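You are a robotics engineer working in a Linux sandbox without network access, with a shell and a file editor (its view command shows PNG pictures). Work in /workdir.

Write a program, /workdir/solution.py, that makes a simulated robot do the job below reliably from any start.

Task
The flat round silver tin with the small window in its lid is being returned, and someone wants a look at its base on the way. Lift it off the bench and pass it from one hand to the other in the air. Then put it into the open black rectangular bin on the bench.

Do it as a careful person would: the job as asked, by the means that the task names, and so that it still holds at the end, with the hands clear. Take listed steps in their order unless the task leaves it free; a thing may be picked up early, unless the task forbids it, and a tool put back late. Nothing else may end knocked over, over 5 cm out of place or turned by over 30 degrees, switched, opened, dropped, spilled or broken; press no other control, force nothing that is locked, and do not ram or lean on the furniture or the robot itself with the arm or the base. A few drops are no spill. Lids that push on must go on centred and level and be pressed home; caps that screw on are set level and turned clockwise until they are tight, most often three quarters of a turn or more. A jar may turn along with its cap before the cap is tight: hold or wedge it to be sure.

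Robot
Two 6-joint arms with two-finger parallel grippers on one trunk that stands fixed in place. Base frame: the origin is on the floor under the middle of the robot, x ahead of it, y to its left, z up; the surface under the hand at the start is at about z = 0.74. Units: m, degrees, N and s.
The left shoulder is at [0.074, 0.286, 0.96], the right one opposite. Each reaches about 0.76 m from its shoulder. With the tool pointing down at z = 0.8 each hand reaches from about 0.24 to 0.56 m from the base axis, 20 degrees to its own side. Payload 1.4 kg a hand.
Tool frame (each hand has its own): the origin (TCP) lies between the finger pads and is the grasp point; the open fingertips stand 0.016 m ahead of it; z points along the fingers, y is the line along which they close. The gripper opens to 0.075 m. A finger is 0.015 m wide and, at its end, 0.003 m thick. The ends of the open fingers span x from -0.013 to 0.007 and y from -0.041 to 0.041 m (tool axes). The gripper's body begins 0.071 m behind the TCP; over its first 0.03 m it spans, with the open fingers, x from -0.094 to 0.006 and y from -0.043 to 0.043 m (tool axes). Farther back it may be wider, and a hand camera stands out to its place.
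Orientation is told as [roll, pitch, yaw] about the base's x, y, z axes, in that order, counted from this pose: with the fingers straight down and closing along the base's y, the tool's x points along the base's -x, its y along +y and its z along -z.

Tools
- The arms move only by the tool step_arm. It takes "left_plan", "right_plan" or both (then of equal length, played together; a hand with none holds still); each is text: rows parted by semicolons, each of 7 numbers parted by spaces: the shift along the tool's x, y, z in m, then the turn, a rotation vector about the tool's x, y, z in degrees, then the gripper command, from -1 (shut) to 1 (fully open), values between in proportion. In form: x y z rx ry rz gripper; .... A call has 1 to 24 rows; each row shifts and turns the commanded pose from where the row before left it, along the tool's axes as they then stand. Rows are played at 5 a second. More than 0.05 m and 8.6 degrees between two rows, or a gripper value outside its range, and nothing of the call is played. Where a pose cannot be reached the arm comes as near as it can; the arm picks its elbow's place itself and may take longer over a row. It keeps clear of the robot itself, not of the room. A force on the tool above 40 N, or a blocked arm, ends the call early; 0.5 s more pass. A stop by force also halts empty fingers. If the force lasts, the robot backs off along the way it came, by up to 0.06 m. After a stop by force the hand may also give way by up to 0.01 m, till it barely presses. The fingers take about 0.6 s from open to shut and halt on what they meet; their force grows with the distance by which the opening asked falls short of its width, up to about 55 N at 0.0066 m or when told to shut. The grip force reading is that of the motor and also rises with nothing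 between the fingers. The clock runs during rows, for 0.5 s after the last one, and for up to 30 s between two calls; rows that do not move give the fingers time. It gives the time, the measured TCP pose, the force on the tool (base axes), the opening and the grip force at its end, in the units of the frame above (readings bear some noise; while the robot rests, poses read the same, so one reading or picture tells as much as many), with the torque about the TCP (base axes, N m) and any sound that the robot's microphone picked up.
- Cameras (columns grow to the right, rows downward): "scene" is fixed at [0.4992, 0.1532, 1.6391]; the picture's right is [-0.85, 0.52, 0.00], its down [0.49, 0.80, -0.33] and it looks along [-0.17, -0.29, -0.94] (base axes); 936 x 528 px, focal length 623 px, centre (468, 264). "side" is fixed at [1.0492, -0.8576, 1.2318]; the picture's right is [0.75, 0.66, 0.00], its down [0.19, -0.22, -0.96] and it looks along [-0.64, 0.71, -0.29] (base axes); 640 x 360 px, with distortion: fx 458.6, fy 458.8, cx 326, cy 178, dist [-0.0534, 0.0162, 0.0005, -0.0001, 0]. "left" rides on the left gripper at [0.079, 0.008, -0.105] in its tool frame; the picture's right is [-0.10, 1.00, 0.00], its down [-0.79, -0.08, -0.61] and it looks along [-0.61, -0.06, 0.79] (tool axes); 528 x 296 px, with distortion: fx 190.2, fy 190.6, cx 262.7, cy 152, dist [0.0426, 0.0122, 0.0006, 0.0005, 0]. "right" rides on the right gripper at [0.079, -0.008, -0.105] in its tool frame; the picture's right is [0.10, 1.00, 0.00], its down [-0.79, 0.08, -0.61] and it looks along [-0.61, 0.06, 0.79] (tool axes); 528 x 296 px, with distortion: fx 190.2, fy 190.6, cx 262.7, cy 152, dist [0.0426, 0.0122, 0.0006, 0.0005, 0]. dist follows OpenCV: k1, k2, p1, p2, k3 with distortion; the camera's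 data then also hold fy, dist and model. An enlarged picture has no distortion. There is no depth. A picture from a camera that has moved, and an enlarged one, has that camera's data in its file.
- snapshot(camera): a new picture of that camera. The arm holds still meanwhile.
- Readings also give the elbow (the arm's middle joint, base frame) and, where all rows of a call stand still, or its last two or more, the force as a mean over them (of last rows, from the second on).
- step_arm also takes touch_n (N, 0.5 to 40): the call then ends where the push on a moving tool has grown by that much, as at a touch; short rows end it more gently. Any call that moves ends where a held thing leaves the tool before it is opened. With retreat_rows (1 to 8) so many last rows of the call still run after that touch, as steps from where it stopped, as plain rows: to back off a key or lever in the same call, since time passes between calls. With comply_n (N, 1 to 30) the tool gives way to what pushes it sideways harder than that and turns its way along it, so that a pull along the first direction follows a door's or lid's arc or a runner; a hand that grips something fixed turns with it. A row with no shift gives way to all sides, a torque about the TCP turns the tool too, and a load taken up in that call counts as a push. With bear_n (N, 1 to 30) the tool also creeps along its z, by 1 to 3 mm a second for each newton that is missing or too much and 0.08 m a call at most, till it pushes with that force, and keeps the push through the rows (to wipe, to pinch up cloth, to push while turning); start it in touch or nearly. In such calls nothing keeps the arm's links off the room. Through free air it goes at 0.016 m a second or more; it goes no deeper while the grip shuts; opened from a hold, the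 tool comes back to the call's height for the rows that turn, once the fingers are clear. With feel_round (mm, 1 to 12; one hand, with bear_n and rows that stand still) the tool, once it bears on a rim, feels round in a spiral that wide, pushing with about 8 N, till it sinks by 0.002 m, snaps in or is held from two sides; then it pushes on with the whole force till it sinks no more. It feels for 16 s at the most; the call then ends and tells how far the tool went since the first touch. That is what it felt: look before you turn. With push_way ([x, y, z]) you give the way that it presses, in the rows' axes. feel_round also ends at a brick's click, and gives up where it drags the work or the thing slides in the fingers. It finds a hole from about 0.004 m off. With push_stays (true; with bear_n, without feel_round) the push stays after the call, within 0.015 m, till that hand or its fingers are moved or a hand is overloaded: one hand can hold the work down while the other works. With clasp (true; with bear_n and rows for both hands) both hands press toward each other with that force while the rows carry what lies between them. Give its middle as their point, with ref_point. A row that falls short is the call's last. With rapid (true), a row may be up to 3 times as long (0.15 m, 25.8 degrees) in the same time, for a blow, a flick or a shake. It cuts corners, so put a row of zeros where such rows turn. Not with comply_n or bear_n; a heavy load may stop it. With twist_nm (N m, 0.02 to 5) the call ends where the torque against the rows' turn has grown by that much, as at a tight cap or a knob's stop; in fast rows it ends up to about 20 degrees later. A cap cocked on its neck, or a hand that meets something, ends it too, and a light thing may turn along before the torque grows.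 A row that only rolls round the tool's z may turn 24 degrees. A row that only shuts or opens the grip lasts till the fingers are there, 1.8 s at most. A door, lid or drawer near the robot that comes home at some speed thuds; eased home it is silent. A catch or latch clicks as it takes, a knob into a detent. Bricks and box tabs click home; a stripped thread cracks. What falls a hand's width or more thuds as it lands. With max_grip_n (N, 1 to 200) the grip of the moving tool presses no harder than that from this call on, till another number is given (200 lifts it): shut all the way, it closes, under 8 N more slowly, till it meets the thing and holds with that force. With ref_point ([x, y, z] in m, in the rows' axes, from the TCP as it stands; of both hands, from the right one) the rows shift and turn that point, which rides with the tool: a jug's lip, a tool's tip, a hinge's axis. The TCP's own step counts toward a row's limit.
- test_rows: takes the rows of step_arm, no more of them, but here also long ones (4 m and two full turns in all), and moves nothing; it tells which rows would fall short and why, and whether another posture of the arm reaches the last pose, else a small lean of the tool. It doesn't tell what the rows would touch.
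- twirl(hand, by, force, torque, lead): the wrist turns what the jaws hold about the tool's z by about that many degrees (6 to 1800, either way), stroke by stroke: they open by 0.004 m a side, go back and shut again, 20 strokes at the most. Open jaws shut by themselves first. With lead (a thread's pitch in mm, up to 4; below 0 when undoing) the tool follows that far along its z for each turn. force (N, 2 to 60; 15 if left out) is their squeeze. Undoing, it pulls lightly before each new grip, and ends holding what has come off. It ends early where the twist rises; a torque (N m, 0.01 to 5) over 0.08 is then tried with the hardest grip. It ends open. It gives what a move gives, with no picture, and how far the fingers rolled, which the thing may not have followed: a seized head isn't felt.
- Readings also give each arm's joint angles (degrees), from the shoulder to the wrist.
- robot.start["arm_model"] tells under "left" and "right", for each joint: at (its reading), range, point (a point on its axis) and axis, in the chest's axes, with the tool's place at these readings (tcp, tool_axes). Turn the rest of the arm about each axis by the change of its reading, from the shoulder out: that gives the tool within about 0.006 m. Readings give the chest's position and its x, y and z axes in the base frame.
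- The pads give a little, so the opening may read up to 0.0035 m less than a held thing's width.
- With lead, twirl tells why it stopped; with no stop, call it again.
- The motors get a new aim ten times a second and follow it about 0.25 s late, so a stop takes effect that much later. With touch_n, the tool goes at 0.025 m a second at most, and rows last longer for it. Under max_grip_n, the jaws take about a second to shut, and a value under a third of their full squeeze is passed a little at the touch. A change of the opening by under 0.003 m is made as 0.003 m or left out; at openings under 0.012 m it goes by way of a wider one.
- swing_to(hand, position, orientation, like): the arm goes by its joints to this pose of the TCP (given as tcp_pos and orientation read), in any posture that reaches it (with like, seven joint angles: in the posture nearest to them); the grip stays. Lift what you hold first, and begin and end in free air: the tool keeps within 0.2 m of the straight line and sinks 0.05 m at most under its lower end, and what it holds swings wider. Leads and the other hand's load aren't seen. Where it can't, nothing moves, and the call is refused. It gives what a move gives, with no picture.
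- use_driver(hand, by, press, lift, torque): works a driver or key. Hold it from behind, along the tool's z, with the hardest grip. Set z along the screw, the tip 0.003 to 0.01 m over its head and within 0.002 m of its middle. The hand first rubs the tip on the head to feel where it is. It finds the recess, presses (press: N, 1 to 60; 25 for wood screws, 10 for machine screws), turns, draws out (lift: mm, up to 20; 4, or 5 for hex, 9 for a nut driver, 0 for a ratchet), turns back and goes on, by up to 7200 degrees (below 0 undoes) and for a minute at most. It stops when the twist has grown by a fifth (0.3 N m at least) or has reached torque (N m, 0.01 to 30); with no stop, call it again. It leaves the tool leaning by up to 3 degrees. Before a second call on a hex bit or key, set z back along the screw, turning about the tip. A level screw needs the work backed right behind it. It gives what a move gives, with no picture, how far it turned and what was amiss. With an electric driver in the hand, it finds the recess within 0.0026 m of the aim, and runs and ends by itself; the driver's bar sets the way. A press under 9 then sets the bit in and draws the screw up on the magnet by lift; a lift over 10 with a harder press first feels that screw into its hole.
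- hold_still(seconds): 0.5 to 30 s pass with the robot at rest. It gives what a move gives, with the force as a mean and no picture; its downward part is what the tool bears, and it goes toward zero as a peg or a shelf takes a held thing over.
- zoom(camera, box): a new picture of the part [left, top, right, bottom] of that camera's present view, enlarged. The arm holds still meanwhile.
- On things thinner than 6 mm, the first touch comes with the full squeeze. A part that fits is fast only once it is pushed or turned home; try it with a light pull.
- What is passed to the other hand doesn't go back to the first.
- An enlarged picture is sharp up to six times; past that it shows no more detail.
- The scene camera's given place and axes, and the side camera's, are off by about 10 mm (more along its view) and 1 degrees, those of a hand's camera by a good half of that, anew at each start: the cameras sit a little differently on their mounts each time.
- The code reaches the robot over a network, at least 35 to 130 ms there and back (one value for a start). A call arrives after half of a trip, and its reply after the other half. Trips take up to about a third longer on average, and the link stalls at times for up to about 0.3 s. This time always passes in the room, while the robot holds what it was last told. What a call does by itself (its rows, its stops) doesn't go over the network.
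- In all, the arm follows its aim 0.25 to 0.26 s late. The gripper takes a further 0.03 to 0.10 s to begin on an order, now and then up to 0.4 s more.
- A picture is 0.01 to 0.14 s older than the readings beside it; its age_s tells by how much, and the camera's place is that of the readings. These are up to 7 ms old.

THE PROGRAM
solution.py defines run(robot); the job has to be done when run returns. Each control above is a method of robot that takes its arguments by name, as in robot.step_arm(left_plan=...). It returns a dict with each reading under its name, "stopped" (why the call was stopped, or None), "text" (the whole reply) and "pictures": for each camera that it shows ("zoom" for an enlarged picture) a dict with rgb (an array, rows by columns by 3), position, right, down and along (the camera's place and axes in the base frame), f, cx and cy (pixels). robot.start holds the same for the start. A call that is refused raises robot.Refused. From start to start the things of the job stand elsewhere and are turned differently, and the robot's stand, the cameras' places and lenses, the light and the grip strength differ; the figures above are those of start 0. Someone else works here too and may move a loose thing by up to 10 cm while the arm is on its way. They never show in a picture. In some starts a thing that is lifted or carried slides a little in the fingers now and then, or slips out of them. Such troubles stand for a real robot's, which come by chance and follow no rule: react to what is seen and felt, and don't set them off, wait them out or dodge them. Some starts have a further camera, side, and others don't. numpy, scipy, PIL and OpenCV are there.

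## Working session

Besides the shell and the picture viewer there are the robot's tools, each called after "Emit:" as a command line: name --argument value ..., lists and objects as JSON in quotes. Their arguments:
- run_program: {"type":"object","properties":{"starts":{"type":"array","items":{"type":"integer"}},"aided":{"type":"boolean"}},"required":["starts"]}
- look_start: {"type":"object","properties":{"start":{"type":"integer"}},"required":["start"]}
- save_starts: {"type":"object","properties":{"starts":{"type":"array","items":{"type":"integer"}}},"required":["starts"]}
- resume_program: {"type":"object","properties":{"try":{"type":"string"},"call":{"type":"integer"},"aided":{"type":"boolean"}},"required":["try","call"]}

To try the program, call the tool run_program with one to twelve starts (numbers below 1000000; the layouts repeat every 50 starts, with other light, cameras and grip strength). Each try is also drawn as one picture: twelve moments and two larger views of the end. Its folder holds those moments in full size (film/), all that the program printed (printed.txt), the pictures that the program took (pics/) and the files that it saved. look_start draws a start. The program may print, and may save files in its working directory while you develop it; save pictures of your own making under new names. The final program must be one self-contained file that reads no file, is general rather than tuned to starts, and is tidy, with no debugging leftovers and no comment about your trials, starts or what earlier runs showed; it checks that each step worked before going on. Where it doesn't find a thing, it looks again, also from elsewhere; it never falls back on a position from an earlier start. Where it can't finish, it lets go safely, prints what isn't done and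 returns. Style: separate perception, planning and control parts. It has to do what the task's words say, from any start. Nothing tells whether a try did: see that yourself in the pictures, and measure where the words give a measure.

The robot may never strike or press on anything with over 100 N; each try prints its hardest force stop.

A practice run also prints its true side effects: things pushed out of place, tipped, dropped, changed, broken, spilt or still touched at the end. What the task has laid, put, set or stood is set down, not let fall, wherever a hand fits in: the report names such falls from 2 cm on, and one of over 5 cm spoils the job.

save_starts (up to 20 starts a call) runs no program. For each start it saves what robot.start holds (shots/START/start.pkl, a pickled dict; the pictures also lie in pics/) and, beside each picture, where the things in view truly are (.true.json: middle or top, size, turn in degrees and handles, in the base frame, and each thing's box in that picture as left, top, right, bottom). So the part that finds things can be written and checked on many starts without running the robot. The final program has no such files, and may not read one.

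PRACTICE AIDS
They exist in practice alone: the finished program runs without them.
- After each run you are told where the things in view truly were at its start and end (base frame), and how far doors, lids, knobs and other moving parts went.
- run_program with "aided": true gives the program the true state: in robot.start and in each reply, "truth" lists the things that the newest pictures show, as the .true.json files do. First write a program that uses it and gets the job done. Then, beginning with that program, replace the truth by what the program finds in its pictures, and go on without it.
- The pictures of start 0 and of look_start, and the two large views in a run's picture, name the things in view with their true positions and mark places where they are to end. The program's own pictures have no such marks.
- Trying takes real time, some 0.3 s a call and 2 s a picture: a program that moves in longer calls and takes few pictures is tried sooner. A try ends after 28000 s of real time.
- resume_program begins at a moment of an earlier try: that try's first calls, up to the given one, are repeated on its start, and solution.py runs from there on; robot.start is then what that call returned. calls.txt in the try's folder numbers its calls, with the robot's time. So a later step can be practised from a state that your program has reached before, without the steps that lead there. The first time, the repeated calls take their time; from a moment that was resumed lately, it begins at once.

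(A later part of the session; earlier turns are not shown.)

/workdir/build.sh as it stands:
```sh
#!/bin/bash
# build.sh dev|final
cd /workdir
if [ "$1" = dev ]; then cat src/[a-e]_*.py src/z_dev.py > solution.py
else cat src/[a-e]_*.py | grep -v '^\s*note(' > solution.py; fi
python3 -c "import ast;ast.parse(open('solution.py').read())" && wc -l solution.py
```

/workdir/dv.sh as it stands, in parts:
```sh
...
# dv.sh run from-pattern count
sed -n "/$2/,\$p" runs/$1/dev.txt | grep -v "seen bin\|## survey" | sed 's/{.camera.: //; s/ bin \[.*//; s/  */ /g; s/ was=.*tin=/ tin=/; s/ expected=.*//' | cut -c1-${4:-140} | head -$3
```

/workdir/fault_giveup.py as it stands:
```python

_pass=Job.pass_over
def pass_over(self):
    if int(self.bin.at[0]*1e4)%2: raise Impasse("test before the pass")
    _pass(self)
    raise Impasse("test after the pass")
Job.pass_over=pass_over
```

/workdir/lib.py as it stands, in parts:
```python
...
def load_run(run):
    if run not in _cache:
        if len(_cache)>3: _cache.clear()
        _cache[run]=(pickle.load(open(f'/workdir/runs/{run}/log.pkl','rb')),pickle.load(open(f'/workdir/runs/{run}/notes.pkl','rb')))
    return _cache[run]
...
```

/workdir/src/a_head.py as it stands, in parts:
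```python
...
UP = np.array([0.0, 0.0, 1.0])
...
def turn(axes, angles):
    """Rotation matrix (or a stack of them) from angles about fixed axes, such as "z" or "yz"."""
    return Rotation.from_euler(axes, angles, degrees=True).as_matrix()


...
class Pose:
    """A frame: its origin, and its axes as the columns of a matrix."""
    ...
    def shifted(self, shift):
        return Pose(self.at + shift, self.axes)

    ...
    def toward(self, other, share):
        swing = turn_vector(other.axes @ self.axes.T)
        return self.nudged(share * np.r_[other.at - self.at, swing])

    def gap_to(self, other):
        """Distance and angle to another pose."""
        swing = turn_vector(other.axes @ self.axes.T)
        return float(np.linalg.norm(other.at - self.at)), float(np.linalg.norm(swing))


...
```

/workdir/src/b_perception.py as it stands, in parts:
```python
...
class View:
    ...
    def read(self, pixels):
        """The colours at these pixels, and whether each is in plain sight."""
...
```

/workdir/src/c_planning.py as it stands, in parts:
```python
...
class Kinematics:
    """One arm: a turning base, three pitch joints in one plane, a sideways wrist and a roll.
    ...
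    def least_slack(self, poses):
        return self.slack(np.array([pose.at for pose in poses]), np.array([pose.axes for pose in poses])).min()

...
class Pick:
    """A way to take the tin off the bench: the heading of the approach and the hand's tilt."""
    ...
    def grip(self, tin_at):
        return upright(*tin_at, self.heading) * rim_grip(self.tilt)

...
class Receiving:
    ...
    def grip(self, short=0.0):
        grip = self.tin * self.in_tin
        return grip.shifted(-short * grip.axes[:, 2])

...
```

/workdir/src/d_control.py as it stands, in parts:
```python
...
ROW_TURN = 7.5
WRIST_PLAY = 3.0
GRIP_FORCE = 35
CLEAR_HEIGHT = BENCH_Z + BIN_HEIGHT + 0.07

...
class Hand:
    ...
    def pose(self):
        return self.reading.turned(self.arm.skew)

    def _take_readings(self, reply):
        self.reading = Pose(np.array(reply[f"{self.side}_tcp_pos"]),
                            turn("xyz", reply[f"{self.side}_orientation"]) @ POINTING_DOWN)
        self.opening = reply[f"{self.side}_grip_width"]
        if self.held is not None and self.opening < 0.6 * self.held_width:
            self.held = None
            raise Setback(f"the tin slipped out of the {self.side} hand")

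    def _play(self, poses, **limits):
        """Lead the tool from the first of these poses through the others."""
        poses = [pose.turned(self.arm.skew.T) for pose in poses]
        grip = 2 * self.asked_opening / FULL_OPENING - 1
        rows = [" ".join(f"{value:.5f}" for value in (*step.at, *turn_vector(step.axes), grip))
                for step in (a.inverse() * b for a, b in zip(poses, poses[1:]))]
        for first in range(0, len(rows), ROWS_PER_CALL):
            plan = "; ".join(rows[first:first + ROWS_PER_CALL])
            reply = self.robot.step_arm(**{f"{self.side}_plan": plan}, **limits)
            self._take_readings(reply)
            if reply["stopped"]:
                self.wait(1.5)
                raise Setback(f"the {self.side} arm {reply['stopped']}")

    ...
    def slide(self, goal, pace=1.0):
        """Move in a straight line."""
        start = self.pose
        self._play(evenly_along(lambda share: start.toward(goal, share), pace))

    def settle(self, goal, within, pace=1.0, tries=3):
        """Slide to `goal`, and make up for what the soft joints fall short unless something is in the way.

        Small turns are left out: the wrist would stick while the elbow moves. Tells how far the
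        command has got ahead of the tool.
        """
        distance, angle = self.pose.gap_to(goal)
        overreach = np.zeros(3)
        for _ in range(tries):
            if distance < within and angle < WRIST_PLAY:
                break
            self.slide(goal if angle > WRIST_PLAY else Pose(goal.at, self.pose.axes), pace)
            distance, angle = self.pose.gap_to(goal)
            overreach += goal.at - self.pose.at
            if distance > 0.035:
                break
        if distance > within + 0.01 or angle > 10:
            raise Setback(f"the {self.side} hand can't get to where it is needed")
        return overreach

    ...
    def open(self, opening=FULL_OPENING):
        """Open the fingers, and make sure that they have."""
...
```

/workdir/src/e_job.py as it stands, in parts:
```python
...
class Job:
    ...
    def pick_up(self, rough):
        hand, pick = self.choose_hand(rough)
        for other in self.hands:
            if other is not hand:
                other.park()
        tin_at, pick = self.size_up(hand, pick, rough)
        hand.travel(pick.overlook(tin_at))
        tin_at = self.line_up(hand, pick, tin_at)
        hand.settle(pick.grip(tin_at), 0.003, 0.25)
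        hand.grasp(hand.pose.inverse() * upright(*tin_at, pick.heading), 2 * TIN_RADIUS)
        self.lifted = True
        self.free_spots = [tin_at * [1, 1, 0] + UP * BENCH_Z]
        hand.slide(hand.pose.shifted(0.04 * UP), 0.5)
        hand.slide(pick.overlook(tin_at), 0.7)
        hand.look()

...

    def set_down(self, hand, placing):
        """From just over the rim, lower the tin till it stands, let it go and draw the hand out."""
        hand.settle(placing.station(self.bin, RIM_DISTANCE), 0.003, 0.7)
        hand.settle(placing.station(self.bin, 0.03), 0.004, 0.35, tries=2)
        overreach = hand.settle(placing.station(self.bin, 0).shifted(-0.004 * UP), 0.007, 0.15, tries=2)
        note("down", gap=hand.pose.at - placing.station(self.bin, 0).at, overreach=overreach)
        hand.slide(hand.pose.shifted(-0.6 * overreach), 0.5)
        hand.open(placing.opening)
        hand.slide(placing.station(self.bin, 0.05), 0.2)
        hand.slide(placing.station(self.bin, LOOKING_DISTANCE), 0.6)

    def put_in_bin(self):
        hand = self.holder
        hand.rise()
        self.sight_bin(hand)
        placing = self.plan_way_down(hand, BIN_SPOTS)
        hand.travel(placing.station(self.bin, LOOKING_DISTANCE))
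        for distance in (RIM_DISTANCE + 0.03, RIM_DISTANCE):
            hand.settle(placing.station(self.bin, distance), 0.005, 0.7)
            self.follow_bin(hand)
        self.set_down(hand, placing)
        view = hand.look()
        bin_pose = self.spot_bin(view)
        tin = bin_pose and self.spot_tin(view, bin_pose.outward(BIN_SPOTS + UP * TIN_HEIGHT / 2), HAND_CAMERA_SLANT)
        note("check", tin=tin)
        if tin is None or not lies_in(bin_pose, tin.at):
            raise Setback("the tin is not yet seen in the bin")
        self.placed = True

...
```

Emit:
run_program --starts '[103,107,122,139]' --aided true

```text
start 103: the program ran to its end; ended at 75 s after 55 calls; force stops 0; side effects: none; picture: runs/018_start103/film.png
truly, at the start (base frame, m): desiccant tin middle [0.678, -0.264, 0.752], turned -30.0 degrees; returns bin middle [0.571, -0.037, 0.775], turned 13.0 degrees; lithium cell middle [0.568, -0.37, 0.749], turned -83.0 degrees; lithium cell middle [0.612, -0.37, 0.749], turned -88.0 degrees; keystone jack middle [0.566, -0.47, 0.755], turned -98.0 degrees; keystone jack middle [0.567, -0.501, 0.755], turned -107.0 degrees; lithium cell middle [0.656, -0.37, 0.749], turned -93.0 degrees
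truly, at the end (base frame, m): desiccant tin middle [0.392, -0.063, 0.752], turned 92.0 degrees; returns bin middle [0.571, -0.037, 0.775], turned 13.0 degrees; white test lead middle [0.551, 0.324, 0.743]; lithium cell middle [0.568, -0.37, 0.749], turned -83.0 degrees; white lead second plug middle [0.532, 0.473, 0.746], turned 0.0 degrees; keystone jack middle [0.566, -0.47, 0.755], turned -98.0 degrees; white lead first plug middle [0.572, 0.448, 0.746], turned 0.0 degrees; lithium cell middle [0.612, -0.37, 0.749], turned -88.0 degrees; keystone jack middle [0.567, -0.501, 0.755], turned -107.0 degrees; green test lead middle [0.621, 0.324, 0.743]; green lead second plug middle [0.602, 0.473, 0.746], turned 0.0 degrees; keystone jack middle [0.571, -0.537, 0.755], turned -114.0 degrees; keystone jack middle [0.618, -0.472, 0.755], turned -108.0 degrees; lithium cell middle [0.656, -0.37, 0.749], turned -93.0 degrees; keystone jack middle [0.616, -0.505, 0.755], turned -97.0 degrees; jacks bin middle [0.615, -0.51, 0.762], turned -90.0 degrees
truly, parts that move: cell tester test button slides from 0 (shut) to 3 (open) mm: -0 at the start, -0 to -0 on the way, -0 at the end; insert press power switch turns from -24 (shut) to 24 (open) degrees: -24 at the start, -24 to -24 on the way, -24 at the end; insert press handle slides from 0 (shut) to 62 (open) mm: -0 at the start, -0 to -0 on the way, -0 at the end
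Can't go on: test after the pass.
Not done: putting it in the bin

start 107: the program ran to its end; ended at 95 s after 75 calls; force stops 0; side effects: desiccant is still touched; picture: runs/018_start107/film.png
truly, at the start (base frame, m): desiccant tin middle [0.551, -0.213, 0.752], turned 6.0 degrees; returns bin middle [0.479, 0.161, 0.775], turned -96.0 degrees; keystone jack middle [0.567, -0.451, 0.755], turned -107.0 degrees; keystone jack middle [0.571, -0.487, 0.755], turned -114.0 degrees; keystone jack middle [0.566, -0.42, 0.755], turned -98.0 degrees; lithium cell middle [0.568, -0.32, 0.749], turned -83.0 degrees; keystone jack middle [0.616, -0.455, 0.755], turned -97.0 degrees; jacks bin middle [0.615, -0.46, 0.762], turned -90.0 degrees; keystone jack middle [0.62, -0.491, 0.755], turned -65.0 degrees; keystone jack middle [0.618, -0.422, 0.755], turned -108.0 degrees
truly, at the end (base frame, m): desiccant tin middle [0.399, -0.057, 0.769], turned 128.0 degrees; returns bin middle [0.479, 0.161, 0.775], turned -96.0 degrees; lithium cell middle [0.568, -0.32, 0.749], turned -83.0 degrees; keystone jack middle [0.566, -0.42, 0.755], turned -98.0 degrees; keystone jack middle [0.567, -0.451, 0.755], turned -107.0 degrees; lithium cell middle [0.612, -0.32, 0.749], turned -88.0 degrees; insert press power switch middle [0.734, 0.022, 0.795], turned to -24.0 degrees (shut -24.0, open 24.0); keystone jack middle [0.571, -0.487, 0.755], turned -114.0 degrees; keystone jack middle [0.618, -0.422, 0.755], turned -108.0 degrees; lithium cell middle [0.656, -0.32, 0.749], turned -93.0 degrees; keystone jack middle [0.616, -0.455, 0.755], turned -97.0 degrees; jacks bin middle [0.615, -0.46, 0.762], turned -90.0 degrees; keystone jack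 middle [0.62, -0.491, 0.755], turned -65.0 degrees; lithium cell middle [0.7, -0.32, 0.749], turned -98.0 degrees
truly, parts that move: cell tester test button slides from 0 (shut) to 3 (open) mm: -0 at the start, -0 to -0 on the way, -0 at the end; insert press power switch turns from -24 (shut) to 24 (open) degrees: -24 at the start, -24 to -24 on the way, -24 at the end; insert press handle slides from 0 (shut) to 62 (open) mm: -0 at the start, -0 to -0 on the way, -0 at the end
Setback: the tin has moved.
Setback: the tin slipped out of the right hand.
Can't go on: test after the pass.
While drawing back: the left hand can't get to where it is needed.
Not done: putting it in the bin, letting it go

start 122: the program ran to its end; ended at 43 s after 28 calls; force stops 0; side effects: desiccant is still touched; picture: runs/018_start122/film.png
truly, at the start (base frame, m): desiccant tin middle [0.527, -0.092, 0.752], turned 141.0 degrees; returns bin middle [0.522, 0.104, 0.775], turned -156.0 degrees; lithium cell middle [0.518, -0.32, 0.749], turned -83.0 degrees; white test lead middle [0.501, 0.374, 0.743]; lithium cell middle [0.562, -0.32, 0.749], turned -88.0 degrees; keystone jack middle [0.516, -0.42, 0.755], turned -98.0 degrees; lithium cell middle [0.606, -0.32, 0.749], turned -93.0 degrees; green test lead middle [0.571, 0.374, 0.743]; insert press power switch middle [0.684, 0.022, 0.795], turned to -24.0 degrees (shut -24.0, open 24.0)
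truly, at the end (base frame, m): desiccant tin middle [0.543, -0.087, 0.755], turned 140.0 degrees; returns bin middle [0.522, 0.104, 0.775], turned -156.0 degrees; insert press power switch middle [0.684, 0.022, 0.795], turned to -24.0 degrees (shut -24.0, open 24.0); lithium cell middle [0.518, -0.32, 0.749], turned -83.0 degrees; lithium cell middle [0.562, -0.32, 0.749], turned -88.0 degrees; lithium cell middle [0.606, -0.32, 0.749], turned -93.0 degrees; pack charger middle [0.78, -0.14, 0.77], turned -90.0 degrees; lithium cell middle [0.65, -0.32, 0.749], turned -98.0 degrees; white test lead middle [0.501, 0.374, 0.743]; insert press middle [0.76, 0.09, 0.885], turned -90.0 degrees; cell tester test button middle [0.75, -0.34, 0.778], slid to -0.0 (shut 0.0, open 0.003); keystone jack middle [0.516, -0.42, 0.755], turned -98.0 degrees; keystone jack middle [0.568, -0.422, 0.755], turned -108.0 degrees; white lead second plug middle [0.482, 0.523, 0.746], turned 0.0 degrees; insert press handle middle [0.753, 0.09, 0.957], slid to -0.0 (shut 0.0, open 0.062); green test lead middle [0.571, 0.374, 0.743]
truly, parts that move: insert press power switch turns from -24 (shut) to 24 (open) degrees: -24 at the start, -24 to -24 on the way, -24 at the end; cell tester test button slides from 0 (shut) to 3 (open) mm: -0 at the start, -0 to -0 on the way, -0 at the end; insert press handle slides from 0 (shut) to 62 (open) mm: -0 at the start, -0 to -0 on the way, -0 at the end
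Can't go on: test before the pass.
While drawing back: the right hand can't get to where it is needed.
Not done: passing it to the other hand, putting it in the bin, letting it go

start 139: the program ran to its end; ended at 139 s after 110 calls; force stops 0; side effects: desiccant tin was let fall 5 cm into its place; picture: runs/018_start139/film.png
truly, at the start (base frame, m): desiccant tin middle [0.709, -0.017, 0.752], turned -92.0 degrees; returns bin middle [0.586, 0.139, 0.775], turned 176.0 degrees; keystone jack middle [0.617, -0.401, 0.755], turned -107.0 degrees; keystone jack middle [0.621, -0.437, 0.755], turned -114.0 degrees; keystone jack middle [0.616, -0.37, 0.755], turned -98.0 degrees
truly, at the end (base frame, m): desiccant tin middle [0.562, -0.091, 0.752], turned -84.0 degrees; returns bin middle [0.586, 0.139, 0.775], turned 176.0 degrees; keystone jack middle [0.616, -0.37, 0.755], turned -98.0 degrees; keystone jack middle [0.617, -0.401, 0.755], turned -107.0 degrees; white test lead middle [0.601, 0.424, 0.743]; lithium cell middle [0.618, -0.27, 0.749], turned -83.0 degrees; keystone jack middle [0.621, -0.437, 0.755], turned -114.0 degrees; keystone jack middle [0.668, -0.372, 0.755], turned -108.0 degrees; lithium cell middle [0.662, -0.27, 0.749], turned -88.0 degrees; keystone jack middle [0.666, -0.404, 0.755], turned -97.0 degrees; jacks bin middle [0.665, -0.41, 0.762], turned -90.0 degrees; white lead second plug middle [0.582, 0.573, 0.746], turned 0.0 degrees; keystone jack middle [0.67, -0.441, 0.755], turned -65.0 degrees; green test lead middle [0.671, 0.424, 0.743]; white lead first plug middle [0.622, 0.548, 0.746], turned 0.0 degrees; lithium cell middle [0.706, -0.27, 0.749], turned -93.0 degrees
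truly, parts that move: insert press power switch turns from -24 (shut) to 24 (open) degrees: -24 at the start, -24 to -24 on the way, -24 at the end; insert press handle slides from 0 (shut) to 62 (open) mm: -0 at the start, -0 to -0 on the way, -0 at the end; cell tester test button slides from 0 (shut) to 3 (open) mm: -0 at the start, -0 to -0 on the way, -0 at the end
Setback: the right hand can't get to where it is needed.
Setback: the tin slipped out of the right hand.
Setback: the tin slipped out of the right hand.
Setback: the tin slipped out of the right hand.
Can't go on: test before the pass.
Not done: passing it to the other hand, putting it in the bin
```

```bash
cd /workdir && f(){ grep -v "## survey\|## line up" | sed 's/{.camera.: //; s/{.max_grip_n.: 35}/G/; s/{.seconds.: [0-9.]*}//; s/  */ /g; s/ bin \[.*//; s/ bin=.*clutter/ clutter/; s/ was=.*//; s/ w 7[45].[0-9]\// w /; s/ rows//' | cut -c1-150; }; cat runs/018_start139/dev.txt | f | sed -n '3,200p'
```

```text
 3 snapshot 'scene'} tin [0.709, -0.017, 0.752] yaw -92.0 tilt 0
 4 t 7.5 step r 12 at [634.9 -64.9 873.1] F [-12.4, -5.6, -0.9] w 75.0 q [ 21 60 46 34 82 -10] 
 5 snapshot 'right'} tin [0.709, -0.017, 0.752] yaw -92.0 tilt 0
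## size up hand=([634.8 -64.5 873.1] z[ 30.1 19. -44.9] yaw -146) skew [ 0.6 2.3 -0.5] tin=([709.1 -14.2 757.8] z[-0. -0. 57.3] yaw 0) clutter=91 pick
 6 t 9.4 step r 4 at [678.6 -37.4 838.6] F [-9.5, -3.3, 2.8] w 75.0 q [21 63 58 2 79 -7] 
 7 t 10.2 step r 1 at [672.5 -37.3 826. ] F [3.3, 0.3, 0.7] w 75.0 q [21 63 60 1 79 -7] 
 8 t 11.0 step r 1 at [673.7 -37.7 828.8] F [-3.8, -1.4, -0.9] w 75.0 q [21 63 60 2 79 -7] 
 9 snapshot 'right'} tin [0.709, -0.017, 0.752] yaw -92.0 tilt 0
 10 t 12.2 hold r 1 at [673.7 -37.7 828.8] F [-4.2, -2.0, 0.8] w 75.0 q [21 63 60 2 79 -7] 
 11 t 13.0 step r 1 at [671.2 -36. 830.2] F [-3.2, -0.8, -2.8] w 75.0 q [21 63 59 3 79 -7] 
 12 t 13.8 step r 1 at [669.8 -32.8 833.6] F [-1.2, 0.1, -2.7] w 75.0 q [21 63 58 4 79 -7] 
 13 t 14.6 step r 1 at [672.5 -32.5 841.2] F [-1.5, -1.0, -2.4] w 75.0 q [21 63 57 5 79 -7] 
 14 snapshot 'right'} tin [0.709, -0.017, 0.752] yaw -92.0 tilt 0
 15 t 17.0 step r 8 at [703.4 -16.7 796.2] F [2.8, -0.3, 0.1] w 75.0 q [22 79 36 8 79 -7] 
 16 t 18.1 step r 3 at [707.3 -12.1 788.1] F [2.4, 0.3, 2.3] w 75.0 q [22 79 40 1 79 -6] 
 17 t 19.3 step r 3 at [689.9 -19.2 763.4] F [-0.6, -0.9, 1.1] w 75.0 q [22 80 40 7 79 -6] 
## SETBACK why=the right hand can't get to where it is needed
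 18 t 20.9 step r 5 at [692.8 -18.5 907.1] F [-7.3, -4.0, 1.4] w 75.0 q [22 74 20 31 79 -6] 
 19 t 24.3 step r 14 at [ 333.5 -327.9 979.6] F [4.2, 0.1, 1.9] w 75.0 q [ -6 -3 107 62 88 -5] 
 20 snapshot 'scene'} tin [0.709, -0.017, 0.752] yaw -92.0 tilt 0
 21 t 28.6 step r 12 at [637.7 -71.3 869.8] F [7.3, 1.2, 1.2] w 75.0 q [20 58 50 30 80 -8] 
 22 snapshot 'right'} tin [0.709, -0.017, 0.752] yaw -92.0 tilt 0
## size up hand=([637.7 -71.3 869.9] z[ 31.2 20.4 -43.6] yaw -148) skew [ 0.6 1.7 -0.7] tin=([708.9 -14.1 760.2] z[-0. -0. 57.3] yaw 0) clutter=103 pi
 23 t 30.5 step r 3 at [674.2 -37.2 840.1] F [-7.7, -3.3, 2.4] w 75.0 q [21 62 58 4 79 -7] 
 24 t 31.3 step r 1 at [674.2 -37.1 835.6] F [-5.1, -3.0, 2.7] w 75.0 q [21 63 58 3 79 -7] 
 25 snapshot 'right'} tin [0.709, -0.017, 0.752] yaw -92.0 tilt 0
 26 t 32.4 hold r 1 at [674.2 -37. 835.8] F [-1.6, -0.4, 1.4] w 75.0 q [21 63 58 3 79 -7] 
 27 t 33.2 step r 1 at [671.1 -30.7 834.7] F [2.7, -0.3, 0.8] w 75.0 q [21 63 59 3 79 -7] 
 28 t 34.0 step r 1 at [669.8 -33.2 830.6] F [10.8, 3.4, -2.3] w 75.0 q [21 63 59 3 79 -7] 
 29 t 34.8 step r 1 at [667.1 -33.5 828. ] F [0.5, 0.3, -1.5] w 75.0 q [21 63 60 3 79 -7] 
 30 snapshot 'right'} tin [0.709, -0.017, 0.752] yaw -92.0 tilt 0
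 31 t 36.9 step r 7 at [701.9 -17.8 789. ] F [-13.3, -6.0, 1.0] w 75.0 q [22 80 34 10 79 -7] 
 32 t 37.9 step r 2 at [707.5 -12.8 788.5] F [9.4, 3.6, 0.5] w 75.0 q [22 80 36 4 79 -6] 
 33 t 38.9 step r 2 at [692.8 -17.9 768.7] F [4.7, 1.5, -1.8] w 75.0 q [22 77 47 -2 79 -6] 
 34 t 40.3 step r 1 G at [688.7 -19.8 763.7] F [-8.6, -4.1, 1.1] w 63.1 q [22 77 47 0 79 -6] 
 35 t 41.3 hold r 1 at [688.5 -19.5 763.4] F [-8.9, -3.2, 1.8] w 63.1 q [22 77 47 0 79 -6] 
 36 t 42.7 step r 3 at [680.7 -22.2 776.5] F [14.5, 4.0, -6.4] w 62.9 q [22 74 48 5 79 -6] 
 37 t 45.4 step r 5 at [633.9 -54.1 871.8] F [-7.1, -2.3, -1.2] w 10.1 q [21 57 53 27 80 -8] {'stopped': 'stopped in row 5 (right hand): the held thin
## SETBACK why=the tin slipped out of the right hand
 38 t 46.2 step r 1 at [634.1 -54.1 895. ] F [-10.5, -2.9, -2.0] w 0.0 q [21 57 48 32 80 -8] 
 39 t 49.2 step r 12 at [ 331.4 -327.9 980.6] F [0.0, 2.6, 0.0] w 75.0 q [ -7 -6 110 59 87 -6] 
 40 snapshot 'scene'} tin [0.637, -0.061, 0.752] yaw -94.0 tilt 0
 41 t 53.0 step r 10 at [564.1 -94.1 875.7] F [-10.5, -4.6, 0.3] w 75.0 q [22 41 78 24 89 1] 
 42 snapshot 'right'} tin [0.637, -0.061, 0.752] yaw -94.0 tilt 0
## size up hand=([565. -93. 876.6] z[ 29.7 13.1 -47.2] yaw -158) skew [-0.1 2.4 -0.5] tin=([637.1 -56.6 758.1] z[-0. -0. 57.3] yaw 0) clutter=0 pick=P
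 43 t 54.9 step r 4 at [602.3 -74.6 793.2] F [-9.3, -4.3, 0.9] w 75.0 q [22 58 67 19 89 1] 
 44 t 55.7 step r 1 at [608.7 -69. 799.1] F [-7.3, -4.1, 0.9] w 75.0 q [23 58 64 20 90 2] 
 45 t 56.5 step r 1 at [603. -70.4 790.5] F [8.8, 4.1, -1.9] w 75.0 q [23 58 66 19 90 2] 
 46 snapshot 'right'} tin [0.637, -0.061, 0.752] yaw -94.0 tilt 0
 47 t 57.8 hold r 1 at [602.3 -69.9 789.7] F [2.2, 0.6, -0.3] w 75.0 q [23 58 66 19 90 2] 
 48 t 58.6 step r 1 at [599.5 -68.7 790.3] F [-4.1, -2.9, -1.2] w 75.0 q [23 58 66 20 90 2] 
 49 t 59.4 step r 1 at [605.2 -66.2 802.9] F [-1.7, -1.6, -1.8] w 75.0 q [23 58 63 22 90 2] 
 50 t 60.2 step r 1 at [603.4 -66.8 798.6] F [8.2, 2.2, -1.2] w 75.0 q [23 58 64 21 90 2] 
 51 snapshot 'right'} tin [0.637, -0.061, 0.752] yaw -94.0 tilt 0
 52 t 61.9 step r 5 at [634.3 -52.7 777.9] F [-9.9, -3.6, 1.8] w 75.0 q [23 69 48 25 90 2] 
 53 t 62.7 step r 1 at [629.8 -55.1 767. ] F [2.8, 1.6, -0.2] w 75.0 q [23 70 50 24 90 2] 
 54 t 63.5 step r 1 at [630.6 -54.7 769.6] F [-7.0, -2.5, 0.3] w 75.0 q [23 70 49 24 90 2] 
 55 t 64.7 step r 1 G at [633. -53.6 771.1] F [-2.1, -0.6, 0.9] w 64.7 q [23 70 48 24 90 2] 
 56 t 65.8 hold r 1 at [633.1 -53.6 771.1] F [-2.4, -1.0, 0.3] w 64.7 q [23 70 48 24 90 2] 
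 57 t 67.0 step r 3 at [623.5 -57.9 783.3] F [-0.1, -0.3, -3.0] w 64.7 q [23 69 46 31 90 2] 
 58 t 69.3 step r 5 at [568.4 -81.1 887.5] F [-4.5, -2.6, -1.2] w 23.1 q [23 40 77 23 90 1] {'stopped': 'stopped in row 5 (right hand): the held thing
## SETBACK why=the tin slipped out of the right hand
 59 t 71.9 step r 10 at [ 334.5 -330.6 979.9] F [3.9, 0.4, 1.9] w 75.0 q [ -7 -6 110 58 88 -6] 
 60 snapshot 'scene'} tin [0.59, -0.08, 0.752] yaw -98.0 tilt 0
 61 t 76.2 step r 9 at [ 513.4 -108.2 871.8] F [-5.3, -2.2, -0.5] w 75.0 q [23 30 97 16 90 1] 
 62 snapshot 'right'} tin [0.59, -0.08, 0.752] yaw -98.0 tilt 0
## size up hand=([ 513.1 -108.2 872.1] z[ 29.8 12.6 -47.3] yaw -157) skew [ 0.2 2.6 -0.7] tin=([590.3 -77.1 756.4] z[-0. -0. 57.3] yaw 0) clutter=0 pi
 63 t 78.1 step r 4 at [558.8 -90.6 797.6] F [-8.7, -3.2, 1.9] w 75.0 q [23 47 87 9 90 1] 
 64 t 78.9 step r 1 at [561.2 -88.4 799.2] F [0.7, -0.1, 1.9] w 75.0 q [23 47 87 8 90 1] 
 65 t 79.7 step r 1 at [555.8 -90.8 791.6] F [0.7, 0.5, 0.2] w 75.0 q [23 47 89 7 90 1] 
 66 snapshot 'right'} tin [0.59, -0.08, 0.752] yaw -98.0 tilt 0
 67 t 81.0 hold r 1 at [555.9 -91.2 790.7] F [1.4, 0.0, 2.2] w 75.0 q [23 47 89 7 90 1] 
 68 t 81.8 step r 1 at [554.9 -90.3 790.5] F [-3.1, -1.8, 0.8] w 75.0 q [23 47 89 7 90 1] 
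 69 t 82.5 step r 1 at [554.3 -89.9 792.7] F [-1.9, -1.0, -2.2] w 75.0 q [23 47 88 8 90 1] 
 70 t 83.3 step r 1 at [556.4 -88.6 797.2] F [-6.7, -3.0, -0.3] w 75.0 q [23 47 87 9 90 1] 
 71 snapshot 'right'} tin [0.59, -0.08, 0.752] yaw -98.0 tilt 0
 72 t 85.0 step r 5 at [588.1 -73. 778.5] F [-9.0, -5.2, 1.9] w 75.0 q [23 55 76 11 90 1] 
 73 t 86.0 step r 2 at [586.9 -73.1 773.1] F [2.1, 0.6, 0.8] w 75.0 q [23 56 76 10 90 1] 
 74 t 86.8 step r 1 at [583.5 -74.9 767.2] F [-1.0, 0.0, 1.1] w 75.0 q [23 56 78 9 90 1] 
 75 t 88.2 step r 1 G at [583.5 -75.2 767. ] F [-1.1, -0.6, 1.3] w 64.2 q [23 56 78 9 90 1] 
 76 t 89.2 hold r 1 at [583.6 -75.2 767. ] F [-2.3, -0.6, 1.8] w 64.2 q [23 56 78 9 90 1] 
 77 t 90.4 step r 3 at [574.5 -78.6 782.8] F [6.3, 1.6, -4.7] w 64.2 q [23 54 77 15 90 1] 
 78 t 92.3 step r 5 at [528.6 -98.8 873.8] F [1.4, -0.6, -1.1] w 34.3 q [23 32 94 15 90 1] {'stopped': 'stopped in row 5 (right hand): the held thing 
## SETBACK why=the tin slipped out of the right hand
 79 t 93.2 step r 1 at [ 526.4 -100.8 887.6] F [-3.8, -1.1, -1.3] w 10.3 q [23 31 92 20 90 1] 
 80 t 95.7 step r 9 at [ 333.5 -326. 984.5] F [-1.5, 2.3, -1.5] w 75.0 q [ -6 -7 110 59 88 -5] 
 81 snapshot 'scene'} tin [0.552, -0.098, 0.752] yaw -95.0 tilt 0
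 82 t 99.2 step r 8 at [ 477.8 -129.1 874.6] F [-0.7, -0.8, 1.9] w 75.0 q [ 22 21 109 13 89 0] 
 83 snapshot 'right'} tin [0.552, -0.098, 0.752] yaw -95.0 tilt 0
## size up hand=([ 477.8 -128.7 874.6] z[ 30.2 12.6 -47. ] yaw -157) skew [ 0.2 2.2 -0.7] tin=([551.4 -95.8 757.7] z[-0. -0. 57.3] yaw 0) clutter=0 pi
 84 t101.2 step r 4 at [ 518.2 -112. 794.2] F [-4.9, -3.2, 2.0] w 75.0 q [ 22 39 102 2 90 0] 
 85 snapshot 'right'} tin [0.552, -0.098, 0.752] yaw -95.0 tilt 0
 86 t102.3 hold r 1 at [ 518.2 -112. 794.2] F [-4.1, -3.0, 0.4] w 75.0 q [ 22 39 102 2 90 0] 
 87 t103.1 step r 1 at [ 518.9 -103.8 796.3] F [-2.1, -1.2, 1.1] w 75.0 q [ 23 39 102 2 90 1] 
 88 snapshot 'right'} tin [0.552, -0.098, 0.752] yaw -95.0 tilt 0
 89 t104.8 step r 5 at [548.5 -91.7 769. ] F [-2.0, -1.8, 1.6] w 75.0 q [23 48 92 2 90 1] 
 90 t106.0 step r 1 G at [548.6 -91.7 769.1] F [-2.5, -1.2, 1.0] w 64.5 q [23 48 92 2 90 1] 
 91 t107.1 hold r 1 at [548.6 -91.7 769.1] F [-2.4, -0.4, 1.1] w 64.5 q [23 48 92 2 90 1] 
 92 t108.2 step r 3 at [541.4 -95.2 792.5] F [1.5, 0.5, -3.2] w 64.5 q [23 45 91 9 90 1] 
 93 t109.6 step r 4 at [ 482.1 -120.9 883.9] F [3.4, 1.9, -1.8] w 64.5 q [ 23 21 107 13 90 1] 
 94 snapshot 'right'} tin [0.485, -0.126, 0.866] yaw -96.0 tilt 0
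## held held=([4.8 0. 9.2] z[-33.6 0.1 -46.4] yaw -180)
 95 t110.8 step r 1 at [ 475.3 -122.3 895.5] F [0.8, -0.4, -4.0] w 64.5 q [ 23 20 106 17 90 1] 
 96 t114.4 step r 15 at [ 490.9 -175.7 972. ] F [1.1, 1.1, -5.2] w 64.5 q [ 21 12 150 -62 89 -101] 
 97 t116.9 hold r 1 at [ 491.2 -176.5 971.7] F [1.5, 0.6, -1.8] w 64.5 q [ 21 12 150 -62 89 -101] 
 98 t121.3 step r 18 at [ 330.1 -330.2 978.9] F [-1.6, 1.6, -4.4] w 64.4 q [ -7 -7 111 58 87 -6] 
## placing room=0.0752 tool=([549.1 -92.6 763.3] z[ 25.2 21.1 -46.9] yaw -140) held=([4.8 0. 9.2] z[-33.6 0.1 -46.4] yaw -180)
 99 t123.8 step r 8 at [ 507.9 -131.2 934.3] F [-7.2, -2.0, -1.9] w 64.4 q [ 18 24 90 31 77 -17] 
100 t125.2 step r 4 at [ 532.5 -107.5 853.6] F [-6.7, -2.9, 0.1] w 64.4 q [ 20 36 92 16 78 -16] 
101 t126.0 step r 1 at [ 529.8 -108.8 847.5] F [0.0, 0.2, 1.7] w 64.4 q [ 20 36 94 15 78 -16] 
102 t127.5 step r 5 at [ 539.7 -102.1 789.6] F [-8.8, -3.8, 1.5] w 64.4 q [ 20 44 93 8 78 -15] 
103 t128.3 step r 1 at [545.8 -97.7 794. ] F [-5.5, -2.3, 0.2] w 64.4 q [ 20 45 92 8 78 -15] 
104 t130.1 step r 6 at [552.5 -91.1 772.4] F [-5.3, -3.3, 6.5] w 64.4 q [ 21 49 90 4 78 -15] 
105 t131.3 step r 3 at [558.5 -87.5 769.5] F [-1.8, -2.2, 8.1] w 64.4 q [ 21 50 91 1 78 -14] 
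## down gap=[9.4 5.1 6.2] overreach=[-12.7 -6.7 -23.2]
106 t132.1 step r 1 at [560.6 -86. 770.3] F [-5.1, -3.0, 1.0] w 64.2 q [ 21 50 89 3 78 -14] 
107 t133.1 step r 1 at [560.5 -85.5 770.2] F [-2.6, -2.1, 2.1] w 75.0 q [ 21 50 89 3 79 -14] 
108 t135.0 step r 7 at [ 532.9 -100. 794.1] F [5.4, 2.7, -2.7] w 75.0 q [ 20 44 92 11 78 -15] 
109 t136.8 step r 6 at [ 510.8 -127.2 924. ] F [7.0, 3.0, 0.6] w 75.0 q [ 18 26 90 30 77 -17] 
110 t139.2 step r 8 at [ 332.4 -330.7 982.2] F [5.1, -0.1, 1.8] w 75.0 q [ -7 -6 110 59 87 -7] 
```

```bash
cd /workdir && f(){ grep -v "## survey\|## line up" | sed 's/{.camera.: //; s/  */ /g; s/ bin \[.*//; s/ was=.*//; s/ rows//' | cut -c1-170; }; tail -9 runs/018_start107/dev.txt | f; tail -8 runs/018_start122/dev.txt | f; grep "size up" runs/018_start107/dev.txt runs/018_start122/dev.txt -h | sed 's/.*tin=/tin=/'
```

```text
 68 t 84.0 step l 12 at [326.9 329.1 976.6] F [1.4, -0.4, -1.4] w 24.5/74.6 q [ -6 -4 108 62 88 -6] 
## placing room=0.0366 tool=([367.2 -47.9 778.3] z[ 41.2 -22.5 -32.9] yaw -119) held=([-2.6 0. 15.9] z[ -0. -57.3 0. ] yaw 180)
 69 t 87.1 step l 12 at [300.7 -8.3 921.7] F [2.6, -1.6, -3.4] w 24.5/74.6 q [ 55 -5 147 -12 112 105] 
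 70 t 88.3 step l 3 at [328.2 -25.9 861.6] F [-3.8, 3.2, 2.4] w 24.5/74.6 q [ 53 14 146 -31 110 104] 
 71 t 89.0 step l 1 at [330.7 -27.8 857.7] F [-4.4, 2.5, 1.5] w 24.5/74.6 q [ 53 15 145 -32 110 104] 
 72 t 90.6 step l 5 at [355.9 -44.2 808.1] F [-3.3, 1.0, 2.1] w 24.5/74.6 q [ 51 32 140 -43 109 102] 
 73 t 91.4 step l 1 at [358.1 -43.6 808.3] F [-0.5, -0.2, 2.0] w 24.5/74.6 q [ 50 32 140 -44 108 102] 
 74 t 93.2 step l 6 at [376.5 -58.7 797.2] F [-3.8, 3.5, 6.8] w 24.5/74.6 q [ 50 40 136 -54 108 102] 
 75 t 94.8 step l 5 at [376.5 -58.9 795.9] F [-1.3, 0.7, 6.5] w 24.5/74.6 q [ 50 41 136 -56 107 102] 
## placing room=0.0272 tool=([520.7 -91.4 764.3] z[ 27.4 24.6 -43.9] yaw -138) held=([ 3.2 0. 10.7] z[-34.9 1.4 -45.4] yaw -180)
 22 t 34.8 step r 7 at [ 477.6 -139.1 927.1] F [-5.8, -1.3, -1.6] w 75.0/65.1 q [ 17 14 108 17 74 -18] 
 23 t 36.3 step r 4 at [ 500.6 -110.7 852.4] F [-4.7, -1.9, 0.8] w 75.0/65.1 q [ 20 27 108 3 75 -16] 
 24 t 37.1 step r 1 at [ 503.4 -109.3 854.1] F [-0.3, -0.1, 1.1] w 75.0/65.1 q [ 20 27 108 2 76 -16] 
 25 t 38.0 step r 1 at [ 496.1 -112. 844.6] F [2.0, 0.2, -0.3] w 75.0/65.1 q [ 20 27 111 1 76 -16] 
 26 t 39.6 step r 5 at [510.5 -98. 794. ] F [-4.6, -2.3, 0.5] w 75.0/65.1 q [ 21 37 108 -7 76 -16] 
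 27 t 41.4 step r 6 at [529.2 -87.5 774.9] F [-4.0, -3.1, 4.3] w 75.0/64.8 q [ 21 43 105 -11 76 -15] 
 28 t 42.7 step r 3 at [533.6 -83.8 774.2] F [0.3, -1.2, 8.2] w 75.0/64.8 q [ 21 44 106 -16 76 -15] 
tin=([ 552.  -217.4  737.6] z[-0.   0.  57.3] yaw -0) bin=([476.9 158.5 725.1] z[ 0.   0.  57.3] yaw 85) clutter=190 pick=Pick(heading=np.float64(9.540087710264586), tilt=np.float64(35.0)) lid_up=True
tin=([ 484.2 -211.9  741. ] z[ 0.   0.  57.3] yaw -0) bin=([475.6 158.7 728.5] z[ 0.   0.  57.3] yaw 85) clutter=59 pick=Pick(heading=np.float64(11.739530331289979), tilt=np.float64(35.0)) lid_up=True
tin=([ 428.5 -226.4  741.1] z[ 0.   0.  57.3] yaw -0) bin=([476.  159.2 728.6] z[ 0.   0.  57.3] yaw 85) clutter=0 pick=Pick(heading=np.float64(11.308876751567555), tilt=np.float64(35.0)) lid_up=True
tin=([522.6 -90.7 763.6] z[ 0.   0.  57.3] yaw 0) bin=([515.4 108.9 751.1] z[ 0.   0.  57.3] yaw 25) clutter=0 pick=Pick(heading=np.float64(44.362179793606046), tilt=np.float64(37.5)) lid_up=True
```

```bash
cd /workdir && cat > t47.py <<'E'
from lib import *
import os
np.set_printoptions(precision=0)
rows=[]
for run in sorted(os.listdir('runs')):
    if run[:3]<'010': continue
    log,notes=load_run(run)
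    lu=[(k,x) for k,w,x in notes if w=='line up']; su=[(k,x) for k,w,x in notes if w=='size up']
    for n,(name,kw,rep) in enumerate(log):
        if name=='step_arm' and 'max_grip_n' in kw:
            c=[(k,x) for k,x in lu if 0<n-k<=5]
            if not c: continue
            k,x=c[-1]; side=x['hand']['side']; pk=[y for kk,y in su if kk<=k][-1]['pick']
            import re; hd,tl=map(float,re.findall(r'float64\((-?[\d.e-]+)\)',pk))
            g=Pick(hd,tl).grip(x['tin'])
            E=[turn('z',hd).T@(np.array(log[m][2][side+'_tcp_pos'])-g.at)*1e3 for m in list(range(k+1,n))+[n+1]]
            slip=any(log[m][2].get('stopped') and 'held' in log[m][2]['stopped'] for m in range(n+1,min(n+8,len(log))))
            arm=Kinematics(log[0][2],side)
            rows.append((run,np.linalg.norm((x['tin']-arm.base)[:2]),tl,E,log[n+1][2][side+'_grip_width']*1e3,slip,arm.least_slack([g])*1e3))
print(len(rows),'slips',sum(r[5] for r in rows))
F=np.array([r[3][-1] for r in rows]); print(F.mean(0),F.std(0)); F0=np.array([r[3][0] for r in rows]); print('first',F0.mean(0),F0.std(0), 'tries',np.bincount([len(r[3])-1 for r in rows]))
for r in sorted(rows,key=lambda r:-np.linalg.norm(r[3][-1]))[:10]+[r for r in rows if r[5]]:
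    print(r[0][:3]+r[0][9:].rjust(4),'%.2f %.0f sl%.0f'%(r[1],r[2],r[6]),' '.join(str(e).replace('.','') for e in r[3]),'%.1f'%r[4],'SLIP'*r[5])
E
python3 t47.py
```

```text
74 slips 13
[-0.  0. -1.] [2. 1. 3.]
first [1. 0. 4.] [3. 1. 5.] tries [ 0 22 19 33]
018 139 0.71 55 sl7 [ 3 -3 15] [10 -2 15] [-5  2 -5] [ -9   3 -10] 63.1 SLIP
017 143 0.66 50 sl2 [ 2  4 19] [12  7 19] [-6 -5 -8] [-7 -4 -8] 64.0 SLIP
015  25 0.55 38 sl36 [ 0 -2 15] [ 2 -5  6] [-1  1 -6] [-1  1 -7] 64.7 
013  38 0.58 35 sl63 [3 1 2] [3 1 2] [-3 -1 -6] [-3 -1 -6] 65.1 
015  47 0.63 40 sl28 [ 5 -2  1] [ 1  0 -6] [ 0 -0 -6] [ 0  1 -6] 65.0 
015   9 0.61 35 sl27 [ 3 -0 12] [ 2 -0  3] [-2  0 -4] [-2  0 -6] 65.3 
017 103 0.62 38 sl29 [8 0 5] [ 1  0 -5] [ 0  0 -5] [-0 -0 -6] 64.4 
018 103 0.62 38 sl29 [ 6 -0  3] [ 1 -0 -5] [ 0  0 -5] [-1 -0 -5] 64.4 
010  18 0.68 48 sl7 [3 2 2] [ 1  2 -5] [-0 -0 -5] [-1 -1 -5] 64.3 
017 143 0.64 38 sl-14 [-2  0 -3] [ 2 -2  3] [ 0 -1 -5] [-1  1 -5] 65.1 
010  12 0.42 35 sl152 [-0 -1  5] [ 1 -0 -0] [2 0 1] 64.8 SLIP
011  20 0.52 35 sl117 [ 4 -0 12] [3 0 3] [-1  1 -2] [-1  0 -2] 64.6 SLIP
011  26 0.53 35 sl113 [-2 -2  2] [-1 -1  2] 64.4 SLIP
012  37 0.56 35 sl79 [-3 -0  1] [-2 -0  1] 64.7 SLIP
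013  42 0.54 35 sl101 [2 0 1] [3 0 1] 64.9 SLIP
014  48 0.66 48 sl34 [6 1 6] [-3  0 -6] [-2 -1 -5] [-0  0 -2] 64.8 SLIP
017 100 0.30 35 sl85 [-1  0  2] [-1 -0  1] 64.4 SLIP
017 100 0.30 35 sl80 [-2 -0 -0] [-2 -1  0] 64.4 SLIP
017 143 0.66 50 sl2 [ 2  4 19] [12  7 19] [-6 -5 -8] [-7 -4 -8] 64.0 SLIP
018 107 0.44 35 sl163 [-2  1  2] [-1  1  2] 65.0 SLIP
018 139 0.71 55 sl7 [ 3 -3 15] [10 -2 15] [-5  2 -5] [ -9   3 -10] 63.1 SLIP
018 139 0.63 35 sl15 [3 1 8] [-2  0 -3] [-1  0 -0] [2 1 1] 64.7 SLIP
018 139 0.58 35 sl65 [ 3  0 10] [2 1 4] [-2  0 -2] [-2 -0 -2] 64.2 SLIP
```

```bash
cd /workdir && python3 - <<'E'
def sub(f,a,b):
    s=open(f).read(); assert s.count(a)==1,(f,a,s.count(a)); open(f,'w').write(s.replace(a,b))
sub('src/d_control.py','''    def settle(self, goal, within, pace=1.0, tries=3):
        """Slide to `goal`, and make up for what the soft joints fall short unless something is in the way.

        Small turns are left out: the wrist would stick while the elbow moves. Tells how far the
        command has got ahead of the tool.
        """
        distance, angle = self.pose.gap_to(goal)
        overreach = np.zeros(3)
        for _ in range(tries):
            if distance < within and angle < WRIST_PLAY:
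                break
            self.slide(goal if angle > WRIST_PLAY else Pose(goal.at, self.pose.axes), pace)
            distance, angle = self.pose.gap_to(goal)
            overreach += goal.at - self.pose.at
''','''    def settle(self, goal, within, pace=1.0, corrections=3):
        """Slide to `goal`, and make up for what the soft joints fall short unless something is in the way.

        Corrections are short, since stuck joints come loose with a jump, and leave out small turns.
        Tells how far the command has got ahead of the tool.
        """
        distance, angle = self.pose.gap_to(goal)
        overreach = np.zeros(3)
        for longest in [np.inf] + [CORRECTION] * corrections:
            if distance < within and angle < WRIST_PLAY:
                break
            aim = self.pose.toward(goal, 1.0 if distance < longest else longest / distance).at
            self.slide(Pose(aim, goal.axes if angle > WRIST_PLAY else self.pose.axes), pace)
            distance, angle = self.pose.gap_to(goal)
            overreach += aim - self.pose.at
''')
sub('src/d_control.py','WRIST_PLAY = 3.0\n','WRIST_PLAY = 3.0\nCORRECTION = 0.01\n')
sub('src/e_job.py','hand.settle(pick.grip(tin_at), 0.003, 0.25)','hand.settle(pick.grip(tin_at), 0.004, 0.25, corrections=5)')
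sub('src/e_job.py','''    def set_down(self, hand, placing):
        """From just over the rim, lower the tin till it stands, let it go and draw the hand out."""''','''    def set_down(self, hand, placing, doubt):
        """Lower the tin onto ground whose height is in `doubt` by so much, let it go and draw the hand out."""''')
sub('src/e_job.py','0.004, 0.35, tries=2)','0.004, 0.35, corrections=1)')
sub('src/e_job.py','shifted(-0.004 * UP), 0.007, 0.15, tries=2)','shifted(-0.004 * UP), doubt, 0.15, corrections=1)')
sub('src/e_job.py','''        self.set_down(hand, placing)
        view''','''        self.set_down(hand, placing, 0.007)
        view''')
sub('src/e_job.py','''                self.set_down(hand, placing)
''','''                self.set_down(hand, placing, 0.022)
''')
E
python3 - <<'E'
import glob,re
v=[]
for f in sorted(glob.glob('/workdir/runs/01[1-7]*/dev.txt')):
    for l in open(f):
        if l.startswith('## down'):
            g=[float(x) for x in re.findall(r'-?[\d.]+',l.split('gap=')[1])]
            v.append(g)
import numpy as np
np.set_printoptions(precision=0,suppress=True,linewidth=200)
v=np.array(v); d=np.linalg.norm(v[:,:3]+[0,0,4],axis=1); print(len(v),np.sort(d)); print(np.sort(v[:,2])); print(np.sort(v[:,5]))
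E
```

```text
38 [ 1.  1.  3.  4.  4.  4.  4.  4.  4.  4.  5.  5.  6.  6.  7.  7.  7.  7.  7.  8.  8.  8.  8.  8.  9.  9.  9.  9.  9. 10. 10. 10. 11. 11. 12. 13. 15. 16.]
[-4. -4. -2. -1. -1. -1. -1. -1. -0.  0.  0.  0.  1.  1.  1.  1.  1.  2.  2.  2.  2.  2.  2.  3.  3.  3.  3.  3.  4.  4.  4.  4.  5.  5.  5.  7.  8. 10.]
[-28. -23. -20. -20. -18. -18. -18. -17. -17. -16. -15. -14. -14. -14. -13. -13. -13. -13. -12. -11. -11. -11. -11.  -7.  -6.  -5.  -4.  -4.  -4.  -4.  -4.  -3.  -3.  -3.  -3.  -3.  -0.   0.]
```

```bash
cd /workdir && sed -i 's/self.set_down(hand, placing, 0.007)/self.set_down(hand, placing, 0.008)/' src/e_job.py && ./build.sh dev && cat fault_giveup.py >> solution.py
```

```text
1460 solution.py
```

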